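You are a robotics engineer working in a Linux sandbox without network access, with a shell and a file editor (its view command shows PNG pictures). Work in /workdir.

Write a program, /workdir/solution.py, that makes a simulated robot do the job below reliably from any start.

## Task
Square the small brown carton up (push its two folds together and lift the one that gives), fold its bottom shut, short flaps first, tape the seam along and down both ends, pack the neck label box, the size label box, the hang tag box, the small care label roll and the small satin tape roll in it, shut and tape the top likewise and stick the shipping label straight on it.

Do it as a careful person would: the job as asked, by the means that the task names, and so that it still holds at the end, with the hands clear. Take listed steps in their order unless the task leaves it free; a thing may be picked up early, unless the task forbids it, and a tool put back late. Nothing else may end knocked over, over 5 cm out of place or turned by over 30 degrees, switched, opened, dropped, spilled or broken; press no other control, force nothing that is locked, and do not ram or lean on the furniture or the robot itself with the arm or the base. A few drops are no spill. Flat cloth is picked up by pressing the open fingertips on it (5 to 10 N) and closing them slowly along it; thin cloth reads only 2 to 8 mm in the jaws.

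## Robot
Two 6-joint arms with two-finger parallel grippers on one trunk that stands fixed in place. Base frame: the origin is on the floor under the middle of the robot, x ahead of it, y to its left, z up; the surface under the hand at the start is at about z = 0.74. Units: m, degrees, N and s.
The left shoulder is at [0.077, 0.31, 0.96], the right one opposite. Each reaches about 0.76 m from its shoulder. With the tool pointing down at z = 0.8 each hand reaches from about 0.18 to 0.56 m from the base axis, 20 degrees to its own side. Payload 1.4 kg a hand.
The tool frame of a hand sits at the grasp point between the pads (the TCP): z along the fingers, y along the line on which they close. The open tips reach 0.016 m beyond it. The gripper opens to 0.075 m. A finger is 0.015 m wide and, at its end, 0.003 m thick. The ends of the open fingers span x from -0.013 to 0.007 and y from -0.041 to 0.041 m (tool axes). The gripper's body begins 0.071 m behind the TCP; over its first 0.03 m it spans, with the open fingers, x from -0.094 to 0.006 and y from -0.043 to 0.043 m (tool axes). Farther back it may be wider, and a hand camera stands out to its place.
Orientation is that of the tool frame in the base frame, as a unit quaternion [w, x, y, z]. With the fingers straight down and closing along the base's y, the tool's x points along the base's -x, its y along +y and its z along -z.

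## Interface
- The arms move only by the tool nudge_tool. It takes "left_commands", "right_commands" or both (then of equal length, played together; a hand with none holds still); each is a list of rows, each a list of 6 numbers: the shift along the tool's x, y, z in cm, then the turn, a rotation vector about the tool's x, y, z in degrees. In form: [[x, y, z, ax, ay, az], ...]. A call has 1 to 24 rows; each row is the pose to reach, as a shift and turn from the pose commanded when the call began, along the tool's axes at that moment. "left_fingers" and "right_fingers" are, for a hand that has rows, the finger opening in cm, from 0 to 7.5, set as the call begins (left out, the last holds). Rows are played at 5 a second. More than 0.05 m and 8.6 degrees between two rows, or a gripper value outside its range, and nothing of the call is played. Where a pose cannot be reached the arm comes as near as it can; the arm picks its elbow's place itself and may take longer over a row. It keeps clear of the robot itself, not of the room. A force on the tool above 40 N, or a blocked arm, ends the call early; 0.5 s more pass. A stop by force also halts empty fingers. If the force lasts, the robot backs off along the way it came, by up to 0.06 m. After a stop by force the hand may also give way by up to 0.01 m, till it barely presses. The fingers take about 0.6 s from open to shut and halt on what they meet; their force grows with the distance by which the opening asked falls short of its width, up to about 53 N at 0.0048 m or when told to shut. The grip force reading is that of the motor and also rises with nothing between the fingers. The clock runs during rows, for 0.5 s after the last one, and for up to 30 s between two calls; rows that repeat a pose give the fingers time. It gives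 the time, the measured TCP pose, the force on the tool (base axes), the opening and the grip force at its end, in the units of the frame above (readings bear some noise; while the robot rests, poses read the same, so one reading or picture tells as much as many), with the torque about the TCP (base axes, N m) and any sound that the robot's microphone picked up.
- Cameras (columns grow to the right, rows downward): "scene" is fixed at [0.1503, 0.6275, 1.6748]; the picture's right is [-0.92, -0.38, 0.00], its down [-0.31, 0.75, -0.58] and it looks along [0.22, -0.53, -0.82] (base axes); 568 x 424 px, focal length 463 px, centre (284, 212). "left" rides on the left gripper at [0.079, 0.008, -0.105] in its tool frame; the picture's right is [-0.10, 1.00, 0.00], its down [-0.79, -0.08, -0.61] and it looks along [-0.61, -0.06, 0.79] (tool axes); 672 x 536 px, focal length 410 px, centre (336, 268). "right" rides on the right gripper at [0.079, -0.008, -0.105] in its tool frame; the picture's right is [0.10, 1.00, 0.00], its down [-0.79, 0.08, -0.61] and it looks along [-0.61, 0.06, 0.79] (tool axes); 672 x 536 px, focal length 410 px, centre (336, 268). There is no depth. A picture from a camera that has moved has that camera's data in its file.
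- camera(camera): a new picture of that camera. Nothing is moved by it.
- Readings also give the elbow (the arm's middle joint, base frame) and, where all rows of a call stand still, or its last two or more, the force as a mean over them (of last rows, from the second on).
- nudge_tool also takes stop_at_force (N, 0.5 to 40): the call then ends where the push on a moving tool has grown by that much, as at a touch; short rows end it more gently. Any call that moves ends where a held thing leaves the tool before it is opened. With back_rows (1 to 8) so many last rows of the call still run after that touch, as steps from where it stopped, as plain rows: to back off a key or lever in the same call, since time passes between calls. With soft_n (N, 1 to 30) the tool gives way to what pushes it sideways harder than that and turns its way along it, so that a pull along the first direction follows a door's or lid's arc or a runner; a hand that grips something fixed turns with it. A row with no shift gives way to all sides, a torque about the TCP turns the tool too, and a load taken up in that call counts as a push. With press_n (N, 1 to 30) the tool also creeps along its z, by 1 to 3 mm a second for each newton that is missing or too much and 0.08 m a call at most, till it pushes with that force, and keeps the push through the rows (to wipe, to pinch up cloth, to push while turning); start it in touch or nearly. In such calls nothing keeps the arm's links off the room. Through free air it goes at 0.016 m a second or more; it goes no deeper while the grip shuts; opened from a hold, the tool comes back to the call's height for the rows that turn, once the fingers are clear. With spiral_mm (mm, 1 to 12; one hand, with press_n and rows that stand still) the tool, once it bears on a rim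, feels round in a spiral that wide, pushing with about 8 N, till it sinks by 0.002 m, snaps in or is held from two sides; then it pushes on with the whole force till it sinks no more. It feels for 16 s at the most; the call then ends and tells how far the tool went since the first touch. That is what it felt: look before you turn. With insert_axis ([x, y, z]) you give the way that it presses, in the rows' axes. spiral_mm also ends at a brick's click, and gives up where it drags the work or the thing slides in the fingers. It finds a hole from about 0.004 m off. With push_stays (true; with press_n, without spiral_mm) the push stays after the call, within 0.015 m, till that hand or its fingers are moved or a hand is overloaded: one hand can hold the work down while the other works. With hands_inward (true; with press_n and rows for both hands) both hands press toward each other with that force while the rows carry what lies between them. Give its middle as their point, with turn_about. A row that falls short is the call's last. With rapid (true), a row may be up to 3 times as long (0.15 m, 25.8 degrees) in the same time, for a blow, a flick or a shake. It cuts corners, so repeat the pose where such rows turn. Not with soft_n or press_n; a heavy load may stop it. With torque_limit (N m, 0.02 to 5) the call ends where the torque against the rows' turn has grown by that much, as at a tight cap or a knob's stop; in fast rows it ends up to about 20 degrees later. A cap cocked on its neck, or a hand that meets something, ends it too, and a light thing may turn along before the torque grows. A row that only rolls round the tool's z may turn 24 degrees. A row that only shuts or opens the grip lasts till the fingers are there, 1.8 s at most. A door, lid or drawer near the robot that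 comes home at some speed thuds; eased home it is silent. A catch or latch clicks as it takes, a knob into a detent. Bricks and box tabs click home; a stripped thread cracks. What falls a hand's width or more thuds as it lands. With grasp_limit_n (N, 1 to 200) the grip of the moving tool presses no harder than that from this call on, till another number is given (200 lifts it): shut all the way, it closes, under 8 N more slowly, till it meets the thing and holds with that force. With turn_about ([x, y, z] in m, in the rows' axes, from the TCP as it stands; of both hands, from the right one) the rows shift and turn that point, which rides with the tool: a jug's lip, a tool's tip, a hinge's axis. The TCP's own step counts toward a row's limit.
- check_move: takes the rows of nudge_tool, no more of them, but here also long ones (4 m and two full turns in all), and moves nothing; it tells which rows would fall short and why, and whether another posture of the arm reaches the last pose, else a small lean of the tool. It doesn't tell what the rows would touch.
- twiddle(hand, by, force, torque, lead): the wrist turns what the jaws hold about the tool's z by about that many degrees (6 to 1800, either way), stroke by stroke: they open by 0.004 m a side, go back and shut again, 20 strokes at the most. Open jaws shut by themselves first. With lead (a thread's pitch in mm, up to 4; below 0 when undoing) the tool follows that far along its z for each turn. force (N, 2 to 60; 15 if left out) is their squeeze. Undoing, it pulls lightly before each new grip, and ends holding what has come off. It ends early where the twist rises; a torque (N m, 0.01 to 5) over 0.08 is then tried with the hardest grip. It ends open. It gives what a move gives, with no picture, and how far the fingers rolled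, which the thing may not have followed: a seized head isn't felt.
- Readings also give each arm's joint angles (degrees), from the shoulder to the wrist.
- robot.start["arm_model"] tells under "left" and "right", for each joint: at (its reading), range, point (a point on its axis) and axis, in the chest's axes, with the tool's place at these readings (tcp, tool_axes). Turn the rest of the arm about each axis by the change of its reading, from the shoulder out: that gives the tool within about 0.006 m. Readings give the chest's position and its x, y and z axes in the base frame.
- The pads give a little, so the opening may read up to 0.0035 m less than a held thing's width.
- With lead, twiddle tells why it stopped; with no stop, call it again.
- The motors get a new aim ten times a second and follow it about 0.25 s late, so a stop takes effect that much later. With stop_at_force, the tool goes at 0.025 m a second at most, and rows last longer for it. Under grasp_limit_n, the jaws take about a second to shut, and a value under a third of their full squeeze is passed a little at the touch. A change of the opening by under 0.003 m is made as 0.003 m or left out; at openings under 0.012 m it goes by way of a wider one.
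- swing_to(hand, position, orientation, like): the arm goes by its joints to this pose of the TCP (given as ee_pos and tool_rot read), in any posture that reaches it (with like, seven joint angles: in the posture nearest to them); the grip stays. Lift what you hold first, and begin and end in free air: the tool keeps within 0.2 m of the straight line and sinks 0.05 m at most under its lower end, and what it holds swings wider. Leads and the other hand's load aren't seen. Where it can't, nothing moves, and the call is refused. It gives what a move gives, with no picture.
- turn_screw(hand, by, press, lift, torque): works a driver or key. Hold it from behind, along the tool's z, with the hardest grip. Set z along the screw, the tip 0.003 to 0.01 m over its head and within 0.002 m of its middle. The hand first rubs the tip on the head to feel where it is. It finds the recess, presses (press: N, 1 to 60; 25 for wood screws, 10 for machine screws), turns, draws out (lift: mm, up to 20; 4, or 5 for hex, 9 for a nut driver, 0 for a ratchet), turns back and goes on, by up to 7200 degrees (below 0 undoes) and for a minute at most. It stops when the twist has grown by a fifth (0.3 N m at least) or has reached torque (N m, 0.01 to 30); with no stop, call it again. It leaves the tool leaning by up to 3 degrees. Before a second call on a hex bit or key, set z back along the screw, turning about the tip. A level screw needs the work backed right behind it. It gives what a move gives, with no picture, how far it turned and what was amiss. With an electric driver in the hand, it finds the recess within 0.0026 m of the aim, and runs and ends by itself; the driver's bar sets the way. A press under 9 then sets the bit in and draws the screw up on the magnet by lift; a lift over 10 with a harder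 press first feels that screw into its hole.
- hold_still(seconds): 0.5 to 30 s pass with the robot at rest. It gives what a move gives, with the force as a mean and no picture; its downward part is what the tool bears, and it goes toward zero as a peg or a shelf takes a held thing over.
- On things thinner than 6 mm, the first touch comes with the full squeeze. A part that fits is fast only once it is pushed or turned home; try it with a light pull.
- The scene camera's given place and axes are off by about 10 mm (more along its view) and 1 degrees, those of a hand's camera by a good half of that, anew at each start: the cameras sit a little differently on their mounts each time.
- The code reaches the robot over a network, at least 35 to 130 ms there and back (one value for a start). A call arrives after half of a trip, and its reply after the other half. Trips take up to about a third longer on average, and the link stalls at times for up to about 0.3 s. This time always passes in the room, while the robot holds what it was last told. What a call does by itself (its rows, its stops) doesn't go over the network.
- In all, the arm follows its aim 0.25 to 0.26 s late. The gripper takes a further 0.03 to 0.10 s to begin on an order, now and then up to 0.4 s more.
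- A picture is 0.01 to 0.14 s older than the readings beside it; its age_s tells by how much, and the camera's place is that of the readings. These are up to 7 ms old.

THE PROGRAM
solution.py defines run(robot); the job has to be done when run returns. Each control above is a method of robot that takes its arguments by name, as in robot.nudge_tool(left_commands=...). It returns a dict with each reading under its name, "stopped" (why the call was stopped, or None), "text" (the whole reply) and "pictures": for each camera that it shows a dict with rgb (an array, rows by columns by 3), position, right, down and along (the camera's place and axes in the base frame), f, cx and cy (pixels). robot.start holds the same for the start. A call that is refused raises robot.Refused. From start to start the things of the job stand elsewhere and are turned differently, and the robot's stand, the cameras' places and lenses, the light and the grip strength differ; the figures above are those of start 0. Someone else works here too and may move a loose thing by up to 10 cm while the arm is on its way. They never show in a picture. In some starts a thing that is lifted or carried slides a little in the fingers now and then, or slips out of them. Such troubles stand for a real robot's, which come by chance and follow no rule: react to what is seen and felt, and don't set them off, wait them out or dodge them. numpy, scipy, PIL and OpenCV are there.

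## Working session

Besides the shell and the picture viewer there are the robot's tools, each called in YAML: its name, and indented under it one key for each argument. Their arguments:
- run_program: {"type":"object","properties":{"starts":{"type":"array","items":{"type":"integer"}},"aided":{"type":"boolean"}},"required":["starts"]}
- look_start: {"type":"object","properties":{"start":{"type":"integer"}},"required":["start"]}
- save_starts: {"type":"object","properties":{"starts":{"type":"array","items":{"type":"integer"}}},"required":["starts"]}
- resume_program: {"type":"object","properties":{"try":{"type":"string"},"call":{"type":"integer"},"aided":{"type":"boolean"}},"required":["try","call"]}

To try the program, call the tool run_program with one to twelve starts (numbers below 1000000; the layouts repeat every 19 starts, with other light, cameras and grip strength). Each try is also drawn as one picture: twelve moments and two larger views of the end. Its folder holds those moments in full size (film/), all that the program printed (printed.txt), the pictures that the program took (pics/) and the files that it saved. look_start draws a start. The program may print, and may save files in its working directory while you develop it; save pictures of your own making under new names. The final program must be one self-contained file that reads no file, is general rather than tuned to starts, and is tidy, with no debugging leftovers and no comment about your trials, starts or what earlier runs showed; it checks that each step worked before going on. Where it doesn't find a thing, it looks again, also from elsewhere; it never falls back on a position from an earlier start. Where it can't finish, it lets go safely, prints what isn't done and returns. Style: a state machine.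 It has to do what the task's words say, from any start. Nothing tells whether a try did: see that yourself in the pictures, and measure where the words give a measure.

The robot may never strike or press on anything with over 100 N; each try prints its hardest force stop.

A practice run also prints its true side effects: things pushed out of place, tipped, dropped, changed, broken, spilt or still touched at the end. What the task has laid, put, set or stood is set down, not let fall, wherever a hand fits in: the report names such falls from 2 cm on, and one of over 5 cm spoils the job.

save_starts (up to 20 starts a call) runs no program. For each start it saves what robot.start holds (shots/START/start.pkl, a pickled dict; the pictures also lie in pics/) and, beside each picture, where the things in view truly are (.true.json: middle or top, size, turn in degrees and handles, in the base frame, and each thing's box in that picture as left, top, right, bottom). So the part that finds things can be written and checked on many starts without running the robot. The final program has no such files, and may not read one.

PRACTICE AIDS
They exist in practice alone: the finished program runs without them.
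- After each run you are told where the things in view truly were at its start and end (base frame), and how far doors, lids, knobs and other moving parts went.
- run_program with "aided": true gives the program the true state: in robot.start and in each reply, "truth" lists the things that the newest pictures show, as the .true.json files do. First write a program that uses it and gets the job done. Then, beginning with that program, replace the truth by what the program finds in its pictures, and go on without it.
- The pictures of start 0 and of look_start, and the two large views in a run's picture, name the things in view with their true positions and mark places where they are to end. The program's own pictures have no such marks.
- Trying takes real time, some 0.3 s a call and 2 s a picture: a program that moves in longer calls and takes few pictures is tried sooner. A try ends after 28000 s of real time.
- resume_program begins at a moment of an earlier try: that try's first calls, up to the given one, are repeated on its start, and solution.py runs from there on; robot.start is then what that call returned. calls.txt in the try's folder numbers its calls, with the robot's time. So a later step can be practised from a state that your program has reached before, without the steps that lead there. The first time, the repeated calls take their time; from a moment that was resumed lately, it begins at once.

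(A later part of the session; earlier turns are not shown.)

```bash
cd /workdir; cat dev/steps.py dev/geo.py
```

```text
from ctl import *
TZ=.74
def at(C): return lambda a,b,z:(C@V(a,b,z,1))[:3]
def flat(b):
    c=b.truth['c']; return pose(rot(EZ,c['yaw']),c['centre'][:2]+[TZ])
def grasp_rot(b,h,p,yaw,rounds=False,lift=.05):
    best=None
    for y in (range(-90,91,15) if rounds else (yaw,yaw+180)):
        for pitch in range(-20,46,5):
            for skew in (0,-10,10,-20,20,-30,30):
                R=rot(EZ,y)@rot(EX,skew)@down(0,pitch)
                m=min(b.arm[h].margin(pose(R,p+V(0,0,z))) for z in (0,lift))
                c=abs(pitch)+3*abs(skew)-2*min(m,15)+.05*abs((y+180)%360-180)
                if m>4 and (best is None or c<best[0]): best=(c,R)
    return None if best is None else best[1]
def move_good(b,h,name,to,yaw):
    t=b.truth[name]; rnd='roll' in name; p=V(*t['centre']); p[2]=TZ+.024
    R=grasp_rot(b,h,p,t['yaw'],rnd); T=pose(R,p); k='lf' if h=='left' else 'rf'
    b.jgo(**{h:shift(T,V(0,0,.05)-R[:,2]*.02),k:.075}); b.go(**{h:[shift(T,-R[:,2]*.03),T]},step=.02)
    b.play(**{h:[T]*5,k:0.},grasp_limit_n=15); b.show(name,[h])
    D=pose(rot(EZ,yaw-t['yaw']) if not rnd else np.eye(3),V(0,0,0))@pose(R,V(0,0,0)); D[:3,3]=to[0],to[1],p[2]+.002
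    b.go(**{h:shift(T,V(0,0,.05))}); b.jgo(**{h:shift(D,V(0,0,.05))}); b.go(**{h:D},step=.02)
    b.play(**{h:[D]*2,k:.075},grasp_limit_n=200); b.go(**{h:shift(D,V(0,0,.06))})
def drag(b,C,D,f=7):
    def hands(C,z):
        P=at(C); y=deg(math.atan2(C[1,0],C[0,0]))+90
        return tip(down(y,15,-10),P(-.02,0,z+.001)),tip(down(y,15,10),P(.17,0,z+.003))
    L,R=hands(C,.06); b.jgo(left=L,right=R,lf=0,rf=0)
    L,R=hands(C,.007); b.go(left=L,right=R,step=.02); b.play(left=[L]*3,right=[R]*3,lp=-EZ*f,rp=-EZ*f); b.show('press')
    W=[hands(X,.007) for X in line(C,D,.015,3)]
    b.play(left=[w[0] for w in W],right=[w[1] for w in W]); b.show('dragged')
    L,R=hands(D,.06); b.play(left=[b.goal('left')]*2,right=[b.goal('right')]*2,lp=EZ*0,rp=EZ*0); b.go(left=L,right=R)
def square(b):
    C=flat(b); P=at(C); yaw=b.truth['c']['yaw']+90; A=C[:3,0]
    RL=down(yaw,0,-13); RR=down(yaw,0,-8)
    b.jgo(left=tip(RL,P(-.125,0,.04)),right=tip(RR,P(.28,0,.04)),lf=0,rf=0)
    b.go(left=tip(RL,P(-.125,0,.001)),right=tip(RR,P(.275,0,.001)),step=.012)
    b.go(left=tip(RL,P(-.116,0,.001)),right=tip(RR,P(.267,0,.001)),step=.004,lp=A*3,rp=-A*3)
    b.play(left=[b.goal('left')]*8,right=[b.goal('right')]*8,lp=A*25+V(0,0,-1),rp=-A*25); b.carton('sq',())
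    def arc(t):
        lean=np.interp(t,[7,30,70,130],[-8,0,12,30]); low=np.interp(t,[2,7,30,70],[.008,.006,.010,.016])
        return tip(down(yaw,0,lean),P(.11+.15*math.cos(rad(t))+np.interp(t,[7,30,70,130],[.006,.005,.004,.012]),0,.0035+.15*math.sin(rad(t))-low))
    def fence(t): return tip(down(yaw,0,-np.interp(t,[20,60,100],[13,30,52])),P(-.115,0,.001))
    t0=2
    for th,f in ((8,25),(14,20),(25,8),(50,2),(100,1)):
        ts=np.arange(th,t0,-(1.5 if th<15 else 3.))[::-1]
        b.play(right=[arc(t) for t in ts],left=[fence(t) for t in ts],rp=-A*f,lp=A*f+V(0,0,-1)); b.show(f'th{th}'); t0=th
        b.carton(cams=())
def fork(C,t,d=.04,out=0.,pitch=0):
    yaw=deg(math.atan2(C[1,0],C[0,0]))+90; h=rad(t/2); k=d/2/math.tan(h)-.0035/math.sin(h)-out
    return tip(down(yaw,0,90-t/2)@rot(EY,pitch),at(C)(.11+.15*math.cos(rad(t))-k*math.cos(h),0,.0035+.15*math.sin(rad(t))-k*math.sin(h)))
def clamp(h,p,inward,beta,tau=25,cam=1):
    """open fingertips about p on a wall; tool leans by tau from inward toward the direction pitched beta from straight down"""
    s=1 if h=='left' else -1
    fwd=unit(np.cross(EZ,inward)*s); dn=np.cross(fwd,inward)*-s
    dn=dn if dn[2]<0 else -dn
    u=dn*math.cos(rad(beta))+fwd*math.sin(rad(beta))
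    R=frame(inward*math.cos(rad(tau))+u*math.sin(rad(tau)),u*cam)
    return pose(R,p-R@V(.006 if cam<0 else -.003,0,.017))
def best(b,h,options):
    """options: lists of poses; returns the list with the largest joint margin"""
    return max(options,key=lambda Ts:min(b.arm[h].margin(T) for T in Ts))
def stand_path(b,h,C,th,x1,y1,g,sp,t0=35):
    P=at(C); yaw=deg(math.atan2(C[1,0],C[0,0]))+90
    c,s=math.cos(rad(th)),math.sin(rad(th)); a=.15*c; hz=.0053+.15*s; DEEP=.03
    p0=P(a,-.127+DEEP,hz)
    R=lambda t,y=yaw:rot(EZ,y)@rot(EY,t)@rot(EZ,g)@frame(EX,EY*sp)
    Ts=[tip(R(t0),p0+V(-.06,0,.04)),tip(R(t0),p0+V(-.035,-.01,0)),tip(R(t0),p0),tip(R(t0),p0+V(0,0,.045))]
    for t,z in ((42,.24),(60,.275),(80,.265),(93,.245),(93,.222)):
        u=np.interp(t,[35,80],[0,1]); Ts.append(tip(R(t,yaw*(1-u)),V(p0[0]+(x1-p0[0])*u,p0[1]+(y1-p0[1])*u,TZ+z)))
    Ts.append(shift(Ts[-1],-Ts[-1][:3,2]*.05+V(0,0,.005)))
    return Ts
def stand(b,h='right',x1=.425,y1=-.05):
    Ts=best(b,h,[stand_path(b,h,flat(b),b.truth['c left wall']['now'],x1,y1,g,sp) for g in (20,30,40,50) for sp in (1,-1)])
    print([round(b.arm[h].margin(T)) for T in Ts],Ts[-1][:3,:3].round(2)); k=h[0]+'f'
    b.jgo(**{h:Ts[0],k:.06}); b.go(**{h:Ts[1:3]}); b.carton('before',())
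    b.play(**{h:line(Ts[2],Ts[3],n=4)+[Ts[3]]*2,k:0.}); b.show('pinched',[h]); b.carton('pinched',())
    b.go(**{h:Ts[4:-2]},step=.02,turn=5); b.carton('up',('left',)); b.show('up',[h])
    b.go(**{h:Ts[-2]},step=.01); b.carton('down',()); b.show('down',[h])
    b.play(**{h:[Ts[-2]]*3,k:.04}); b.go(**{h:Ts[-1]}); b.carton('free',('left','scene'))
from geo import carton_boxes, clear, arms_gap, draw
def upK(x,y,psi): return pose(rot(EZ,psi)@np.column_stack([-EY,-EZ,EX]),V(x,y,TZ+.127))
def standing(b):
    c=b.truth['c']; th=next(b.truth[k]['now'] for k in ('c left wall','c right wall') if k in b.seen); psi=c['yaw']+90
    p=V(*c['centre'])+rot(EZ,psi)@V(.00175+.075*math.sin(rad(th)),-.075*math.cos(rad(th)),0)
    return p[0],p[1],psi,th
def pinch_pose(h,x,y,psi,th,pitch,depth=.028,along=0.):
    T,half=carton_boxes(upK(x,y,psi),th)[h[0]+'b']; yaw=psi+th-90
    return tip(down(yaw,pitch),T[:3,3]+EZ*(half[1]-depth)+rot(EZ,yaw)@V(along,0,0))
def pinches(s,pitch=35): return {h:pinch_pose(h,*s,pitch) for h in SIDES}
def shear(b,states,pitch=35):
    W=[]
    for s0,s1 in zip(states,states[1:]):
        s0,s1=np.array(s0),np.array(s1); d=np.abs(s1-s0); n=int(max(1,d[0]/.02,d[1]/.02,d[2]/5,abs((s1-s0)[2:].sum())/5))+1
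        W+=[pinches(s0+(s1-s0)*(i+1)/n,pitch) for i in range(n)]
    b.play(left=[w['left'] for w in W],right=[w['right'] for w in W])
def grab(b,s):
    P=pinches(s); b.go(**P,step=.015); b.play(left=[P['left']]*4,right=[P['right']]*4,lf=0,rf=0)
def loose(b,w=.04): b.play(left=[b.goal('left')]*3,right=[b.goal('right')]*3,lf=w,rf=w)
from plan import travel, balls, box_gaps, ball_gap, ROOM
def things(b):
    out={}
    for k,t in b.truth.items():
        if 'size' in t and 'centre' in t and k!='c':
            out[k]=(pose(rot(EZ,t['yaw']),t['centre']),V(*t['size'])/2)
    out['feeder']=(pose(rot(EZ,2),V(.7,-.318,.777)),V(.07,.06,.038))
    out['board']=(pose(np.eye(3),V(.76,0,.9)),V(.1,.25,.16))
    return out
def lump(s,top=.254): return {'carton':(pose(rot(EZ,s[2]),V(s[0],s[1],TZ+top/2)),V(.075*math.sin(rad(s[3]))+.004,.114+.075*abs(math.cos(rad(s[3]))),top/2))}
def short_tip(h,s,phi,lean=18,d=.055,c=-.04,off=.004):
    sg=1 if h=='left' else -1; f=rad(phi); Rz=rot(EZ,s[2])
    p=V(s[0],s[1],TZ+.127+.0465)+Rz@V(c,sg*(.11175-d*math.sin(f)+off*math.cos(f)),d*math.cos(f)+off*math.sin(f))
    return tip(down(s[2],0,-sg*lean),p)
def shorts(b,s,a0,a1,step=7,**k):
    A=np.linspace(a0,a1,2+int(abs(a1-a0)/step))[1:]
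    b.play(**{h:[short_tip(h,s,a,**k) for a in A] for h in SIDES})
def flaps(b,tag=''):
    print(f'#{b.calls} {tag} t={b.t}',b.truth['c']['centre'],b.truth['c']['yaw'],b.truth['c']['tilt'],' '.join(f"{k.split()[1][0]+k.split()[2][0]}={b.truth[k]['now']:.1f}" for k in sorted(b.seen) if 'now' in b.truth[k]))
from plan import solve, turns, leans, rate, pair
def long_tip(s,side,phi,a=0.,d=.055,off=.004):
    f=rad(phi)
    return V(s[0],s[1],TZ+.127+.0505)+rot(EZ,s[2])@V(side*(.07675-d*math.sin(f)+off*math.cos(f)),-a,d*math.cos(f)+off*math.sin(f))
def longs(b,s,top=95,sf=85):
    side={'left':1,'right':-1}; aa={'left':-.002,'right':.002}
    A=[-18,0,30,60,90]
    R=pair(b,leans(-EZ,60),{h:[long_tip(s,side[h],a,aa[h]) for a in A] for h in SIDES},[carton_boxes(upK(*s[:3]),s[3],{'lb':sf,'rb':sf,'fb':max(a,0)+5,'bb':max(a,0)+5}) for a in A],cost=lambda h,R:1+R[:,2,2])
    P=lambda a:{h:tip(R[h],long_tip(s,side[h],a,aa[h])) for h in SIDES}
    travel(b,{**things(b),**carton_boxes(upK(*s[:3]),s[3],{'lb':sf,'rb':sf})},**P(-18),lf=0,rf=0); flaps(b,'beside')
    def sweep(a0,a1,step=7):
        W=[P(a) for a in np.linspace(a0,a1,2+int(abs(a1-a0)/step))[1:]]; b.play(**{h:[w[h] for w in W] for h in SIDES})
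    return sweep
STRADDLE=[(.045,.045,40,0),(.045,.015,40,0),(.045,-.013,40,6),(.015,-.013,38,24),(-.015,-.013,31,45),(-.036,-.013,19,72),(-.044,-.017,9,92)]
def straddle(s,c,z,p,lam=15,sp=1,a=.06,w=.075,z0=TZ+.127+.0505):
    Rz=rot(EZ,s[2]); R0=Rz@rot(EY,-p); R=R0@rot(EX,-lam)@frame(-EZ,-EY*sp)
    return tip(R,V(s[0],s[1],z0)+Rz@V(c,a,z)+R0@EX*(w/2+.0015))
def flap_tip(s,name,phi,along=0.,d=.06,off=.004,z0=TZ+.127):
    """point on the outside of a flap and its inward normal; name in l r f b"""
    o={'l':EY,'r':-EY,'f':-EX,'b':EX}[name]; f=rad(phi); Rz=rot(EZ,s[2]); short=name in 'lr'
    hinge=o*(.11175 if short else .07675)+EZ*(.0465 if short else .0505)+(EX if short else -EY)*along
    u=-o*math.sin(f)+EZ*math.cos(f); n=-o*math.cos(f)-EZ*math.sin(f)
    return V(s[0],s[1],z0)+Rz@(hinge+u*d-n*off),Rz@n
def folder(b,s,names,angles,others,alongs=(0,0),d=.06,torque=.2,z0=TZ+.127,most=55):
    N=dict(zip(SIDES,names)); AL=dict(zip(SIDES,alongs)); K=upK(*s[:3]); K[2,3]=z0
    bx=lambda a:carton_boxes(K,90,{**others,**{n+'b':max(a,others.get(n+'b',0))+4 for n in names}})
    R=pair(b,leans(-EZ,most,11,15),{h:[flap_tip(s,N[h],a,AL[h],d,z0=z0)[0] for a in angles] for h in SIDES},[bx(a) for a in angles],cost=lambda h,R:2*(1+R[:,2,2]))
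    P=lambda a:{h:tip(R[h],flap_tip(s,N[h],a,AL[h],d,z0=z0)[0]) for h in SIDES}
    travel(b,{**things(b),**bx(0)},**P(angles[0]),lf=0,rf=0); flaps(b,'beside')
    def sweep(a0,a1,step=6,torque=torque,rest=0):
        A=np.linspace(a0,a1,2+int(abs(a1-a0)/step))[1:]; W=[P(a) for a in A]
        F={h:[flap_tip(s,N[h],a)[1]*torque/d*np.clip((a-rest)/15,0,1) for a in A] for h in SIDES}
        b.play(**{h:[w[h] for w in W] for h in SIDES},lp=F['left'],rp=F['right'])
    return sweep
def force(b,h):
    a=b.arm[h]; qc=ik(h,a.cmd); e=qc-b.q[h]; e=e-a.band(b.q[h])*a.dir
    J=jac(h,b.q[h]+a.off); v=b.T[h][:3,2]*.017; Jt=J[:3]+np.cross(J[3:].T,v).T
    w=1/(KP*a.band(b.q[h])); return np.linalg.lstsq(Jt.T*w[:,None],rad(e)*KP*w,rcond=None)[0]
def lag(b,hands=SIDES): print('   ',[(force(b,h).round(1),((b.T[h]-b.goal(h))[:3,3]*1000).round()) for h in hands])
def pick(b,h,Rs,tips,boxes,others=None,w=0,cost=None,wo=0):
    R,q,m,g=rate(b.arm[h],Rs,tips,boxes,w); G=np.full(len(q),.04); o=SIDES[h=='left']
    for k,T in enumerate(others or []):
        if T is None: continue
        Y,ry=balls(b.arm[o],b.arm[o].ik(T),wo); G=np.minimum(G,ball_gap(*balls(b.arm[h],q[:,k],w),Y[0],ry))
    i=np.argmax(np.minimum(m,25)/25+np.minimum(g,.012)/.006+G/.015-(cost(R) if cost else 0))
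    print('pick',h,R[i][:,2].round(2),R[i][:,0].round(2),round(m[i]),round(g[i]*1000),round(G[i]*1000)); return R[i]
def local(s,X,Y,Z,z0=TZ+.127): return V(s[0],s[1],z0)+rot(EZ,s[2])@V(X,Y,Z)
def bridge(s,up,X=-.022,lean=37,z0=TZ+.127):
    l=rad(lean); return tip(rot(EZ,s[2])@rot(EY,-np.interp(up,[0,.05],[2,10]))@frame(V(0,math.sin(l),-math.cos(l)),EY),local(s,X,.058,.0465+up,z0))
def shut(b,s,z0=TZ+.127,e='b'):
    K=upK(*s[:3]); K[2,3]=z0; bx=lambda sf,bk,fr:carton_boxes(K,90,{'lb':sf,'rb':sf,'bb':bk,'fb':fr})
    D=lambda a:np.interp(a,[0,45,92],[.068,.056,.054]); away=lambda n:lambda R:4*np.abs(R[:,:,2]@flap_tip(s,n,0)[1]-.6)+(1+R[:,2,2])
    A=[-20,0,25,50,92]; H=ramp(s,'l',103,31,6,-.017,z0=z0); H1=shift(ramp(s,'l',103,31,14,-.025,z0=z0),EZ*.06); b.go(right=H,step=.01,rp=-EZ*3.5); flaps(b,'bridge'); lag(b)
    RL=pick(b,'left',leans(-EZ,66,11,15),[flap_tip(s,'b',a,0,D(a),z0=z0)[0] for a in A],[bx(95,max(a,0)+4,0) for a in A],[H,H,H,H,None],cost=away('b'))
    PL=lambda a:tip(RL,flap_tip(s,'b',a,0,D(a),z0=z0)[0])
    print('bridge margin',b.arm['right'].margin(H),b.arm['right'].margin(H1),clear(b.arm['right'],b.arm['right'].ik(H),0,bx(95,45,0)))
    travel(b,{**things(b),**bx(65,0,0)},left=PL(-20),lf=0); flaps(b,'beside')
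    def sweep(h,P,n,a0,a1,hold,share):
        A=np.linspace(a0,a1,2+int(abs(a1-a0)/6))[1:]; o=SIDES[h=='left']
        F=[flap_tip(s,n,a)[1]*np.interp(a,[0,18],[0,.3])/D(a) for a in A]
        b.play(**{h:[P(a) for a in A],h[0]+'p':F,o:[b.goal(o)],o[0]+'p':[-EZ*hold-f*V(1,1,0)*share for f in F]}); flaps(b,f'{n}{a1}'); lag(b)
    for a0,a1 in ((-20,15),(15,32),(32,48)): sweep('left',PL,'b',a0,a1,3.5,.3)
    b.pic('scene'); W=np.linspace(48,62,4)[1:]; b.play(right=line(H,H1,n=3),left=[PL(a) for a in W],rp=[EZ*0],lp=flap_tip(s,'b',62)[1]*5); flaps(b,'up'); lag(b)
    if b.truth['c back bottom flap']['now']<25 and b.calls>1 and not os.environ.get('DRY'): return
    A=[-20,0,30,60,92]; RR=pick(b,'right',leans(-EZ,66,11,15),[flap_tip(s,'f',a,0,D(a),z0=z0)[0] for a in A],[bx(92,92,max(a,0)+4) for a in A],[PL(93)]*5,cost=away('f'))
    PR=lambda a:tip(RR,flap_tip(s,'f',a,0,D(a),z0=z0)[0])
    travel(b,{**things(b),**bx(85,60,0)},right=PR(-20)); flaps(b,'round')
    sweep('left',PL,'b',62,93,0,0)
    for a0,a1 in ((-20,30),(30,60),(60,93)): sweep('right',PR,'f',a0,a1,8,.5)
    b.wait(7); flaps(b,'held'); b.pic('scene')
    A=np.linspace(93,30,7)[1:]; b.play(left=[PL(a) for a in A],right=[PR(a) for a in A],lp=[EZ*0],rp=[EZ*0]); flaps(b,'free')
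def ramp(s,n,a,lean=30,pitch=None,X=None,e=.021,z0=TZ+.127):
    sg=1 if n=='l' else -1; l=rad(lean)
    R=rot(EZ,s[2])@rot(EY,-pitch)@frame(V(0,sg*math.sin(l),-math.cos(l)),EY*sg); a0=43+lean
    p=flap_tip(s,n,min(a,a0),X,.0765,.002,z0)[0]-R@(V(-.003,0,.017)+e*V(-.677,0,-.736))
    if a>a0: p=p+flap_tip(s,n,a,X,.0765-e,.002,z0)[0]-flap_tip(s,n,a0,X,.0765-e,.002,z0)[0]
    return pose(R,p)
def ramp_force(s,n,a,tq=.22):
    g=np.interp(a,[0,60,90],[14,20,0]); n0=flap_tip(s,n,0)[1]
    return (n0*math.sin(rad(g))-EZ*math.cos(rad(g)))*np.interp(a,[0,20,45,110],[2.5,5,3.5,3.5])*tq/.22
def shortflaps(b,s,z0=TZ+.127,top=112):
    K=upK(*s[:3]); K[2,3]=z0; bx=lambda l,r:carton_boxes(K,90,{'lb':l,'rb':r,**{k+'t':90*(z0<.8) for k in 'lrfb'}}); arm=b.arm['right']
    for n in 'rl':
        if n=='r': P=lambda a:ramp(s,n,a,26,np.interp(a,[0,100],[24,12]),.01,z0=z0); end=top
        else: P=lambda a:ramp(s,n,a,np.interp(a,[60,92],[30,37]),np.interp(a,[0,80],[18,3]),np.interp(a,[0,1],[-.02,-.02]),z0=z0); end=98
        B=bx(0,0 if n=='r' else 62)
        print([(round(arm.margin(P(a))),clear(arm,arm.ik(P(a)),0,bx(*((0,a) if n=='r' else (a,90))),.004)) for a in (0,40,70,end)])
        travel(b,{**things(b),**B},right=shift(P(0),EZ*.018),rf=0); flaps(b,'above'); b.go(right=P(0),step=.009,rp=-EZ*2); flaps(b,'on'); lag(b,['right'])
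        for a0,a1 in ((0,18),(18,40),(40,70),(70,end)):
            W=np.linspace(a0,a1,2+int((a1-a0)/7))[1:]
            b.play(right=[P(a) for a in W],rp=[ramp_force(s,n,a)*(1.7 if n=='l' and a>75 else 1) for a in W]); flaps(b,f'{n}{a1}'); lag(b,['right'])
        if n=='r':
            b.wait(3); b.play(right=[P(a) for a in (100,88,76,64,52,40)],rp=[EZ*0]); flaps(b,'free'); s=standing(b)

def ramp2(s,n,a,lean,pitch,along,e=.021,z0=TZ+.127):
    o={'l':EY,'r':-EY,'f':-EX,'b':EX}[n]; fw=EX if n in 'lr' else -EY; l=rad(lean)
    R=rot(np.cross(-EZ,fw),pitch)@frame(o*math.sin(l)-EZ*math.cos(l),o); side=-np.sign(R[2,1])*min(1,pitch/10)
    d=V(-.677,.13*side,-.736); c=V(-.003,.003*side,.017)+e*d; w=R@d; a0=90-deg(math.atan2(w[2],-w@o)); R=rot(EZ,s[2])@R
    p=flap_tip(s,n,min(a,a0),along,.0765,.002,z0)[0]-R@c
    if a>a0: k=.0765-e*math.hypot(w[2],w@o); p=p+flap_tip(s,n,a,along,k,.002,z0)[0]-flap_tip(s,n,a0,along,k,.002,z0)[0]
    return pose(R,p)
def long_force(s,n,a):
    g=np.interp(a,[0,50,90],[18,22,0]); n0=flap_tip(s,n,0)[1]
    return (n0*math.sin(rad(g))-EZ*math.cos(rad(g)))*np.interp(a,[0,14,40,70,93],[4,8.5,5.5,5.5,7])
def shut2(b,s,z0=TZ+.127,AL=-.085):
    K=upK(*s[:3]); K[2,3]=z0; bx=lambda sf,bk,fr:carton_boxes(K,90,{'lb':sf,'rb':sf,'bb':bk,'fb':fr}); arm=b.arm['left']
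    H=ramp(s,'l',101,31,6,-.017,z0=z0); H1=shift(ramp(s,'l',103,31,20,-.04,z0=z0),EZ*.09+rot(EZ,s[2])@V(0,-.03,0)); b.go(right=H,step=.01,rp=-EZ*3.5); flaps(b,'bridge')
    for n in 'bf':
        P=lambda a:ramp2(s,n,a,17,np.interp(a,[0,60],[40,40]),AL if n=='b' else -.04,z0=z0)
        B=lambda a:bx(95,a,0) if n=='b' else bx(88,55,a)
        print([(round(arm.margin(P(a))),clear(arm,arm.ik(P(a)),0,B(a),.005),round(1000*arms_gap(arm,arm.ik(P(a)),0,b.arm['right'],b.arm['right'].aim,0))) for a in (-5,25,48,70,92)])
        a0=round(b.truth[f"c {'back' if n=='b' else 'front'} bottom flap"]['now'])
        travel(b,{**things(b),**B(a0)},left=shift(P(a0),EZ*.018),lf=0); b.go(left=P(a0),step=.009,lp=-EZ*3); flaps(b,'on'); lag(b)
        for a0,a1 in ((a0,15),(15,30),(30,46),(46,62),(62,93)):
            W=np.linspace(a0,a1,2+int((a1-a0)/7))[1:]; extra=dict(right=line(H,H1,n=3),rp=[EZ*0]) if (n,a0)==('b',46) else {}
            b.play(left=[P(a) for a in W],lp=[long_force(s,n,a) for a in W],**extra); flaps(b,f'{n}{a1}'); lag(b)
            if a1==46 and b.truth[f"c {'back' if n=='b' else 'front'} bottom flap"]['now']<20 and not os.environ.get('DRY'): return
        if n=='b': travel(b,{**things(b),**B(90)},right=pose(down(-10,30),V(.42,-.33,.98)))
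        b.wait(4); b.play(left=[P(a) for a in (82,70,58,46,36)],lp=[EZ*0]); flaps(b,'free'); s=standing(b); K=upK(*s[:3]); K[2,3]=z0
def straddle2(s,X,Y,Z,pitch=40,z0=TZ+.127,w=.075):
    """open left gripper across the seam; X is the place of the front fingertip"""
    return tip(down(s[2]-90,pitch),local(s,X+w/2+.0015,Y,.0505+Z,z0))
def shut3(b,s,z0=TZ+.127,AL=-.07):
    K=upK(*s[:3]); K[2,3]=z0; bx=lambda sf,bk,fr:carton_boxes(K,90,{'lb':sf,'rb':sf,'bb':bk,'fb':fr}); arm=b.arm['left']; ra=b.arm['right']
    H=tip(rot(EZ,s[2])@rot(EY,-38)@rot(EX,30)@down(),local(s,.035,-.09,.0535,z0))
    print(ra.margin(H),clear(ra,ra.ik(H),0,bx(90,90,0)),clear(ra,ra.ik(H),0,bx(90,90,50)))
    travel(b,{**things(b),**bx(90,88,0)},right=shift(H,EZ*.025)); b.go(right=H,step=.008); b.play(right=[H]*2,rp=-EZ*8); flaps(b,'anchor'); lag(b)
    b.go(left=shift(b.goal('left'),EZ*.04),lp=[EZ*0]); flaps(b,'off'); s=standing(b); K=upK(*s[:3]); K[2,3]=z0
    n='f'; P=lambda a:ramp2(s,n,a,17,40,AL,z0=z0); B=lambda a:bx(90,90,a)
    print([(round(arm.margin(P(a))),clear(arm,arm.ik(P(a)),0,B(a),.005),round(1000*arms_gap(arm,arm.ik(P(a)),0,ra,ra.aim,0))) for a in (-5,25,48,70,92)])
    travel(b,{**things(b),**B(0)},left=shift(P(0),EZ*.018),lf=0); b.go(left=P(0),step=.009,lp=-EZ*3); flaps(b,'on'); lag(b)
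    for a0,a1 in ((0,20),(20,46),(46,93)):
        W=np.linspace(a0,a1,2+int((a1-a0)/7))[1:]
        b.play(left=[P(a) for a in W],lp=[long_force(s,n,a) for a in W]); flaps(b,f'{n}{a1}'); lag(b)
    b.wait(4); b.play(left=[P(a) for a in (82,70,58,46,36)],lp=[EZ*0]); flaps(b,'free'); s=standing(b); K=upK(*s[:3]); K[2,3]=z0
    d=.0378; S=lambda a:straddle2(s,-.07675+d*math.sin(rad(a))-.003*math.cos(rad(a)),.03,d*math.cos(rad(a))+.003*math.sin(rad(a)),z0=z0)
    print([(round(arm.margin(S(a))),clear(arm,arm.ik(S(a)),.075,B(max(a,52)),.005),round(1000*arms_gap(arm,arm.ik(S(a)),.075,ra,ra.aim,0))) for a in (35,50,70,90)])
    travel(b,{**things(b),**B(48)},left=shift(S(45),EZ*.02),lf=.075); W=np.linspace(45,90,7)
    b.play(left=[S(a) for a in W],lp=[flap_tip(s,'f',a)[1]*np.interp(a,[45,90],[1,9]) for a in W]); flaps(b,'straddle'); lag(b)
    b.play(left=[S(90)]*3,lp=-EZ*14,right=line(H,shift(H,EZ*.04),n=3),rp=[EZ*0]); flaps(b,'alone'); lag(b); b.pic('left')
from ctl import *
import cv2
L,W,TH=.22,.15,.0035
FL=('front','right','back','left')
def carton_boxes(K,th=90,flaps={}):
    """K: tube centre, axes a,b,c. flaps: {'fb':deg inward}"""
    e=V(math.cos(rad(th)),0,math.sin(rad(th))); c0=-EX*L/2-e*W/2; cs=[c0,c0+EX*L,c0+EX*L+e*W,c0+e*W]; out={}
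    for i,n in enumerate('frbl'):
        p,q=cs[i],cs[(i+1)%4]; d=unit(q-p); o=np.cross(EY,d); ln=np.linalg.norm(q-p); h=.0505 if i%2==0 else .0465; m=(p+q)/2+o*TH/2
        out[n+'w']=(K@pose(np.column_stack([d,EY,np.cross(d,EY)]),m),V(ln/2,h,TH/2))
        for s,k in ((1,'t'),(-1,'b')):
            f=rad(flaps.get(n+k,0)); y=EY*s*math.cos(f)-o*math.sin(f)
            out[n+k]=(K@pose(np.column_stack([d,y,np.cross(d,y)]),m+EY*s*h+y*.03825),V(ln/2-.00275,.03825,TH/2))
    return out
def truth_carton(tr,K=None):
    fl={k.split()[1][0]+k.split()[2][0]:t['now'] for k,t in tr.items() if 'flap' in k}
    return fl
def edges(pts,pairs,n=6): return np.array([pts[i]+(pts[j]-pts[i])*t for i,j in pairs for t in np.linspace(0,1,n)])
def boxpts(lo,hi,n=6):
    c=np.array([[x,y,z] for x in (lo[0],hi[0]) for y in (lo[1],hi[1]) for z in (lo[2],hi[2])],float)
    return edges(c,[(i,j) for i in range(8) for j in range(i) if bin(i^j).count('1')==1],n)
def hand_pts(w):
    g=w*500; out={}
    f=[];t=[]
    for s in (1,-1):
        for z,x0,th in [(z,np.interp(z,[-65,-52,-45,17],[-96,-96,-60,-3]),np.interp(z,[-65,-50,-20,17],[28,28,12,3])) for z in (17,11,5,-2,-10,-18,-26,-35,-45,-52,-58,-65)]:
            for x in np.linspace(x0,6,2+int((6-x0)/12)):
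                for y in (g,g+th): (t if z>0 else f).append((x,s*y,z))
    out['tip']=np.array(t); out['finger']=np.array(f)
    out['body']=boxpts((-96,-45,-88),(6,45,-65),8)
    out['barrel']=np.array([(-44+29*math.cos(a),29*math.sin(a),z) for a in np.arange(0,6.28,.52) for z in range(-200,-85,16)])
    out['cam']=np.vstack([boxpts((69,-15,-137),(98,15,-108),4),[(x,0,-125) for x in range(-15,70,10)]])
    return {k:v/1000 for k,v in out.items()}
def arm_pts(a,q,w):
    T=a.fk(q); out={k:v@T[:3,:3].T+T[:3,3] for k,v in hand_pts(w).items()}
    _,ax,pts=fk_all(a.h,q+a.off); B=a.B
    def cyl(p,q_,r):
        F=frame(q_-p,V(.31,.57,.13)); X=np.array([p+(q_-p)*t+r*(F[:,0]*math.cos(u)+F[:,1]*math.sin(u)) for t in np.linspace(0,1,2+int(np.linalg.norm(q_-p)/.02)) for u in np.arange(0,6.28,.63)])
        return X@B[:3,:3].T+B[:3,3]
    wv=ax[4]*(-1 if a.h=='left' else 1)
    out['j5']=cyl(pts[4]-wv*.04,pts[4]-wv*.105,.03); out['j4']=cyl(pts[3]-wv*.06-ax[3]*.04,pts[3]-wv*.06+ax[3]*.04,.033)
    out['fore']=cyl(pts[2],pts[3],.035); out['upper']=cyl(pts[1],pts[2],.04)
    return out
def sdist(X,box):
    T,h=box; d=np.abs((X-T[:3,3])@T[:3,:3])-h
    return np.linalg.norm(np.maximum(d,0),axis=1)+np.minimum(d.max(1),0)
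ROOM={'table':(pose(np.eye(3),V(.6,0,.69)),V(.5,.8,.05)),'platform':(pose(np.eye(3),V(0,0,.87)),V(.15,.45,.02))}
def clear(a,q,w,boxes,lim=.012,skip=('tip',)):
    out=[]
    for k,X in arm_pts(a,q,w).items():
        if k in skip: continue
        for n,bx in {**ROOM,**boxes}.items():
            if k=='upper' and n=='platform': continue
            d=sdist(X,bx).min()
            if d<lim: out.append((round(d*1000),k,n))
    return sorted(out)
def arms_gap(A,qa,wa,B,qb,wb):
    from scipy.spatial import cKDTree
    X=np.vstack(list(arm_pts(A,qa,wa).values())); Y=np.vstack(list(arm_pts(B,qb,wb).values()))
    return cKDTree(X).query(Y)[0].min()
def draw(arms,boxes,c=(.42,0,.9),s=700,size=420):
    out=[]
    for r,u in ((-EY,EX),(-EY,EZ),(EX,EZ)):
        im=np.full((size,size,3),255,'u1'); px=lambda X:np.c_[size/2+(X-c)@r*s,size/2-(X-c)@u*s].astype(int)
        for n,(T,h) in {**ROOM,**boxes}.items():
            P=px(boxpts(-h,h,2)@T[:3,:3].T+T[:3,3])
            for i in range(0,len(P),2): cv2.line(im,tuple(P[i]),tuple(P[i+1]),(40,100,160) if n not in ROOM else (180,180,180),1)
        for (a,q,w) in arms:
            for k,X in arm_pts(a,q,w).items():
                for p in px(X): cv2.circle(im,tuple(p),1,(200,60,0) if a.h=='left' else (0,0,200),-1)
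        out.append(im)
    return np.hstack(out)
```

```bash
cd /workdir
ls runs | tr '\n' ' '; ls runs/054_start7 runs/054_start7/pics | head -40; cat runs/039_start7/solution.py; echo ------; cat runs/045_start7/solution.py; echo -----; cat runs/051_start7/solution.py; echo ----; cat runs/052_start7/solution.py; echo; cat runs/054_start7/solution.py; cat dev/dry.py
```

```text
002_start0 003_start0 004_start11 005_start7 005_start9 006_start7 007_start7 008_start7 009_start7 010_start7 011_start7 012_start7 013_start7 014_start7 015_start7 016_start7 017_start7 018_start7 019_start7 020_start7 021_start7 022_start7 023_start7 024_start7 025_start7 026_start7 027_start7 028_start7 029_start7 030_start7 031_start7 032_start7 033_start7 034_start7 035_start7 036_start7 037_start7 038_start7 039_start7 040_start7 041_start7 042_start7 043_start7 044_start7 045_start7 046_start7 047_start7 048_start7 049_start7 050_start7 051_start7 052_start7 053_start7 054_start7 runs/054_start7:
calls.txt
film
film.png
pics
printed.txt
solution.py
st

runs/054_start7/pics:
289_scene.json
289_scene.png
298_scene.json
298_scene.png
337_scene.json
337_scene.png
import sys; sys.path.insert(0,'/workdir/dev')
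from gun import *
def run(robot):
    b=resume(robot,'037_start7',135); b.pic('scene'); s=standing(b); arm=b.arm['right']; arm.held=gun_balls(); arm.load=(.45,V(.062,-.01,0)); b.fix=V(.002,.004,.009)
    W=[(-.16,-.03,-20,0,0),(-.16,0,-20,0,0),(-.14,-.045,-20,0,0),(-.1255,-.045,-20,1,0),(-.1255,-.045,-20,4,0),(-.1255,-.02,-15,4,0),(-.1255,-.004,-10,3,0),(-.1255,.016,-5,0,0),(-.105,.02,0,1,0),(-.1,.012,0,1,-5),(-.03,.012,5,1,-5)]
    for i,j in ((0,2),(2,4),(4,6),(6,8),(8,9),(9,10)):
        roll(b,s,W[i:j+1]); flaps(b,str(W[j])); roller(b,s)
        if j in (8,10): b.pic('left'); b.pic('scene')
    L=b.goal('left'); b.go(left=shift(L,EZ*.02),lp=[EZ*0]); flaps(b,'let go')
    travel(b,{**things(b),**lump(s,.185)},left=view(b,'left',local(s,0,-.06,.06),V(.5,-.55,-.67),.3)); flaps(b,'away'); b.pic('left'); b.pic('scene')
------
import sys; sys.path.insert(0,'/workdir/dev')
from gun import *
def run(robot):
    b=resume(robot,'039_start7',150); s=(.411,-.018,45,90); arm=b.arm['right']; arm.held=gun_balls(); arm.load=(.45,V(.062,-.01,0)); b.fix=V(.002,.002,.007)
    W=[(-.03,.012,5,1,-5),(.03,.012,20,0,-5),(.07,.012,54,0,-5),(.10,.012,54,0,-5),(.1135,.012,54,0,-4),(.122,.0085,54,-2.5,-2.5),(.1255,0,54,-4.5,0),(.1255,-.045,54,-4.5,0),(.1255,-.045,54,0,0),(.15,-.045,54,0,0),(.17,.05,30,0,0),(-.2,.08,0,0,0)]
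    H=anchor(b,s,W[:-1]); B={**things(b),**lump(s,.181)}; B.pop('red tape gun')
    travel(b,B,left=shift(H,EZ*.02),lf=0); b.go(left=H,step=.008); b.play(left=[H]*2,lp=-EZ*13); flaps(b,'anchor'); lag(b,['left'])
    for i,j in ((0,3),(3,6),(6,7),(7,9),(9,10)):
        roll(b,s,W[i:j+1],step=.007); flaps(b,str(W[j])); roller(b,s)
    b.go(left=shift(H,EZ*.02),lp=[EZ*0])
    travel(b,B,left=view(b,'left',local(s,0,.11,.04),rot(EZ,45)@V(0,-.85,-.5),.26),right=gun_at(s,-.2,.06,0),lf=.075); b.pic('left')
-----
import sys; sys.path.insert(0,'/workdir/dev')
from gun import *
def run(robot):
    b=resume(robot,'046_start7',161); arm=b.arm['right']; arm.held=gun_balls(); arm.load=(.45,V(.062,-.01,0)); b.fix=V(.002,.002,.007)
    s=V(.407,-.017,46,90); B={**things(b),**lump(s,.181)}; B.pop('red tape gun')
    G2=pose(rot(EZ,55),V(.43,-.48,.769)); T=G2@GRIP; print(arm.margin(T))
    travel(b,B,right=shift(T,EZ*.06)); b.go(right=shift(T,EZ*.003),step=.01); arm.load=None; b.play(right=[T]*2); b.play(right=[T]*3,rf=.05); b.go(right=shift(T,EZ*.07)); arm.held=None
    B['gun']=(G2,V(.155,.063,.03)); s1=V(.39,.01,0,90); P=lambda q,**k:{h:cage(h,q,**k) for h in SIDES}; n=lambda q:rot(EZ,q[2])@unit(V(1,-1,0))
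    print([[round(b.arm[h].margin(P(q,**k)[h])) for h in SIDES] for q in (s,s1) for k in ({},dict(out=.015,up=.04))])
    travel(b,B,**P(s,out=.015,up=.04),lf=.05,rf=.05); b.go(**{h:[P(s,out=.015)[h],P(s)[h]] for h in SIDES},step=.012)
    b.play(**{h:[P(s)[h]]*2 for h in SIDES},lp=n(s)*2.5,rp=-n(s)*2.5); flaps(b,'caged'); lag(b)
    W=[s+(s1-s)*t for t in np.linspace(0,1,11)[1:]]
    b.play(**{h:[P(q)[h] for q in W] for h in SIDES},lp=[n(q)*2.5 for q in W],rp=[-n(q)*2.5 for q in W]); flaps(b,'turned'); lag(b)
    b.go(**{h:[P(s1,out=.015)[h],P(s1,out=.015,up=.04)[h]] for h in SIDES},lp=[EZ*0],rp=[EZ*0],step=.015); b.pic('scene'); flaps(b,'free')
    s=standing(b) if not os.environ.get('DRY') else s1; print(s); B.update(lump(s,.181)); z0=.846; z1=.814; n=rot(EZ,s[2])@EY
    Q=lambda z,r,out=0:{h:spit(h,s,z,r,out=out) for h in SIDES}
    print([[round(b.arm[h].margin(Q(z,r)[h])) for h in SIDES] for z,r in ((z0,0),(.89,0),(.89,90),(.89,175),(z1,160))])
    travel(b,B,**Q(z0,0,.02),lf=0,rf=0); b.go(**Q(z0,0),step=.007)
    b.play(**{h:[Q(z0,0)[h]]*3 for h in SIDES},lp=-n*13,rp=n*13); flaps(b,'squeezed')
    def through(W): b.play(**{h:[Q(*w)[h] for w in W] for h in SIDES}); flaps(b,str(W[-1])); lag(b)
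    through([(z,0) for z in np.linspace(z0,.89,5)[1:]])
    for r0 in (0,55,110): through([(.89,r) for r in np.linspace(r0,r0+55,9)[1:]])
    through([(z,165) for z in np.linspace(.89,z1,9)[1:]])
    b.go(**Q(z1+.005,160,.025),lp=[EZ*0],rp=[EZ*0],step=.01); b.pic('scene'); flaps(b,'free')
----
import sys; sys.path.insert(0,'/workdir/dev')
from pack import *
def run(robot):
    b=resume(robot,'051_start7',183); s=V(.395,.0095,-5,90); B=things(b); B['red tape gun']=(pose(rot(EZ,55),V(.43,-.48,.769)),V(.155,.063,.03))
    travel(b,{**B,**open_boxes(s)},right=pose(down(0,20),V(.36,-.36,.98)),left=pose(down(0,20),V(.36,.3,.95)))
    pack_one(b,s,'hang tag box',46,.076,.018,0,B)
    pack_one(b,s,'neck label box',-3,-.013,.029,0,B)
    pack_one(b,s,'small satin tape roll',46,.076,0,.036,B)
    pack_one(b,s,'small care label roll',6,.014,0,.036,B)
    pack_one(b,s,'size label box',-6,-.062,0,.034,B); b.pic('scene')

import sys; sys.path.insert(0,'/workdir/dev')
from top import *
def run(robot):
    b=resume(robot,'052_start7',231); s=V(.396,.008,-5,90)
    for k in list(b.truth):
        if 'box' in k or 'roll' in k: b.truth.pop(k)
    B=things(b); B['red tape gun']=(pose(rot(EZ,55),V(.43,-.48,.769)),V(.155,.063,.03)); B={k:v for k,v in B.items() if 'box' not in k and 'roll' not in k}
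    carry(b,s,V(.41,-.02,43,90),B); travel(b,{**B,**open_boxes(V(.41,-.02,43,90))},left=pose(down(-20,20),V(.33,.3,1.0)),lf=0); b.pic('scene')
    if os.environ.get('DRY'): b.truth['c']['centre']=[.466,.033,.79]; b.truth['c']['yaw']=-47; b.take=lambda r,t=b.take:t({k:v for k,v in r.items() if k!='truth'})
    s=upright(b); print(s); shortflaps(b,s,Z0,105); s=upright(b); close(b,s,B); b.pic('scene')
"""python3 dev/dry.py [RUN CALL] : runs solution.py on an ideal fake robot (truth frozen)."""
import sys,os,runpy; sys.path.insert(0,'/workdir/dev')
from base0 import *
import json,glob
class Fake:
    class Refused(Exception): pass
    def __init__(s,run=None,call=None):
        s.t=0; s.w={h:.075 for h in SIDES}; s.truth=[]
        if run:
            st=pickle.load(open(f'/workdir/runs/{run}/st/{call}.pkl','rb')); s.T={h:st[h][0] for h in SIDES}; s.truth=list(st['truth'].values()); s.w=dict(st['meas'][4])
        else:
            st=pickle.load(open('/workdir/shots/7/start.pkl','rb')); s.T={h:pose(q2R(st[h+'_tool_rot']),st[h+'_ee_pos']) for h in SIDES}
            for f in glob.glob('/workdir/shots/7/pics/*.true.json'):
                d=json.load(open(f)); s.truth+=d if isinstance(d,list) else d.get('things',d)
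        s.start=s.reply()
    def reply(s):
        r=dict(time_s=round(s.t,1),stopped=None,text='',truth=s.truth)
        for h in SIDES:
            r.update({h+'_ee_pos':s.T[h][:3,3],h+'_tool_rot':R2q(s.T[h][:3,:3]),h+'_joint angles':np.insert(ik(h,s.T[h]),2,0),h+'_wrist_force':[0,0,0],h+'_moment':[0,0,0],h+'_grip_width':s.w[h],h+'_grasp_force':0})
        return r
    def nudge_tool(s,**k):
        for h in SIDES:
            if h+'_commands' in k:
                x=k[h+'_commands'][-1]; s.T[h]=s.T[h]@pose(Rot.from_rotvec(rad(x[3:])).as_matrix(),np.array(x[:3])/100); n=len(k[h+'_commands'])
            if h+'_fingers' in k: s.w[h]=k[h+'_fingers']/100
        s.t+=n*.2+.6; return s.reply()
    def swing_to(s,hand,position,orientation): s.T[hand]=pose(q2R(orientation),position); s.t+=1; return s.reply()
    def hold_still(s,seconds): s.t+=seconds; return s.reply()
    def camera(s,camera): return dict(truth=s.truth,pictures={camera:dict(rgb=np.zeros((536,672,3),'u1'),right=EX,down=EY,along=EZ,position=EZ,f=410)})
os.makedirs('/workdir/tmp/dry',exist_ok=True); os.chdir('/workdir/tmp/dry')
if '-q' in sys.argv: sys.argv.remove('-q'); sys.stdout=open(os.devnull,'w')
R=Fake(*sys.argv[1:3]); runpy.run_path('/workdir/solution.py')['run'](R); print('dry ok, t=',R.t,file=sys.stderr)
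```

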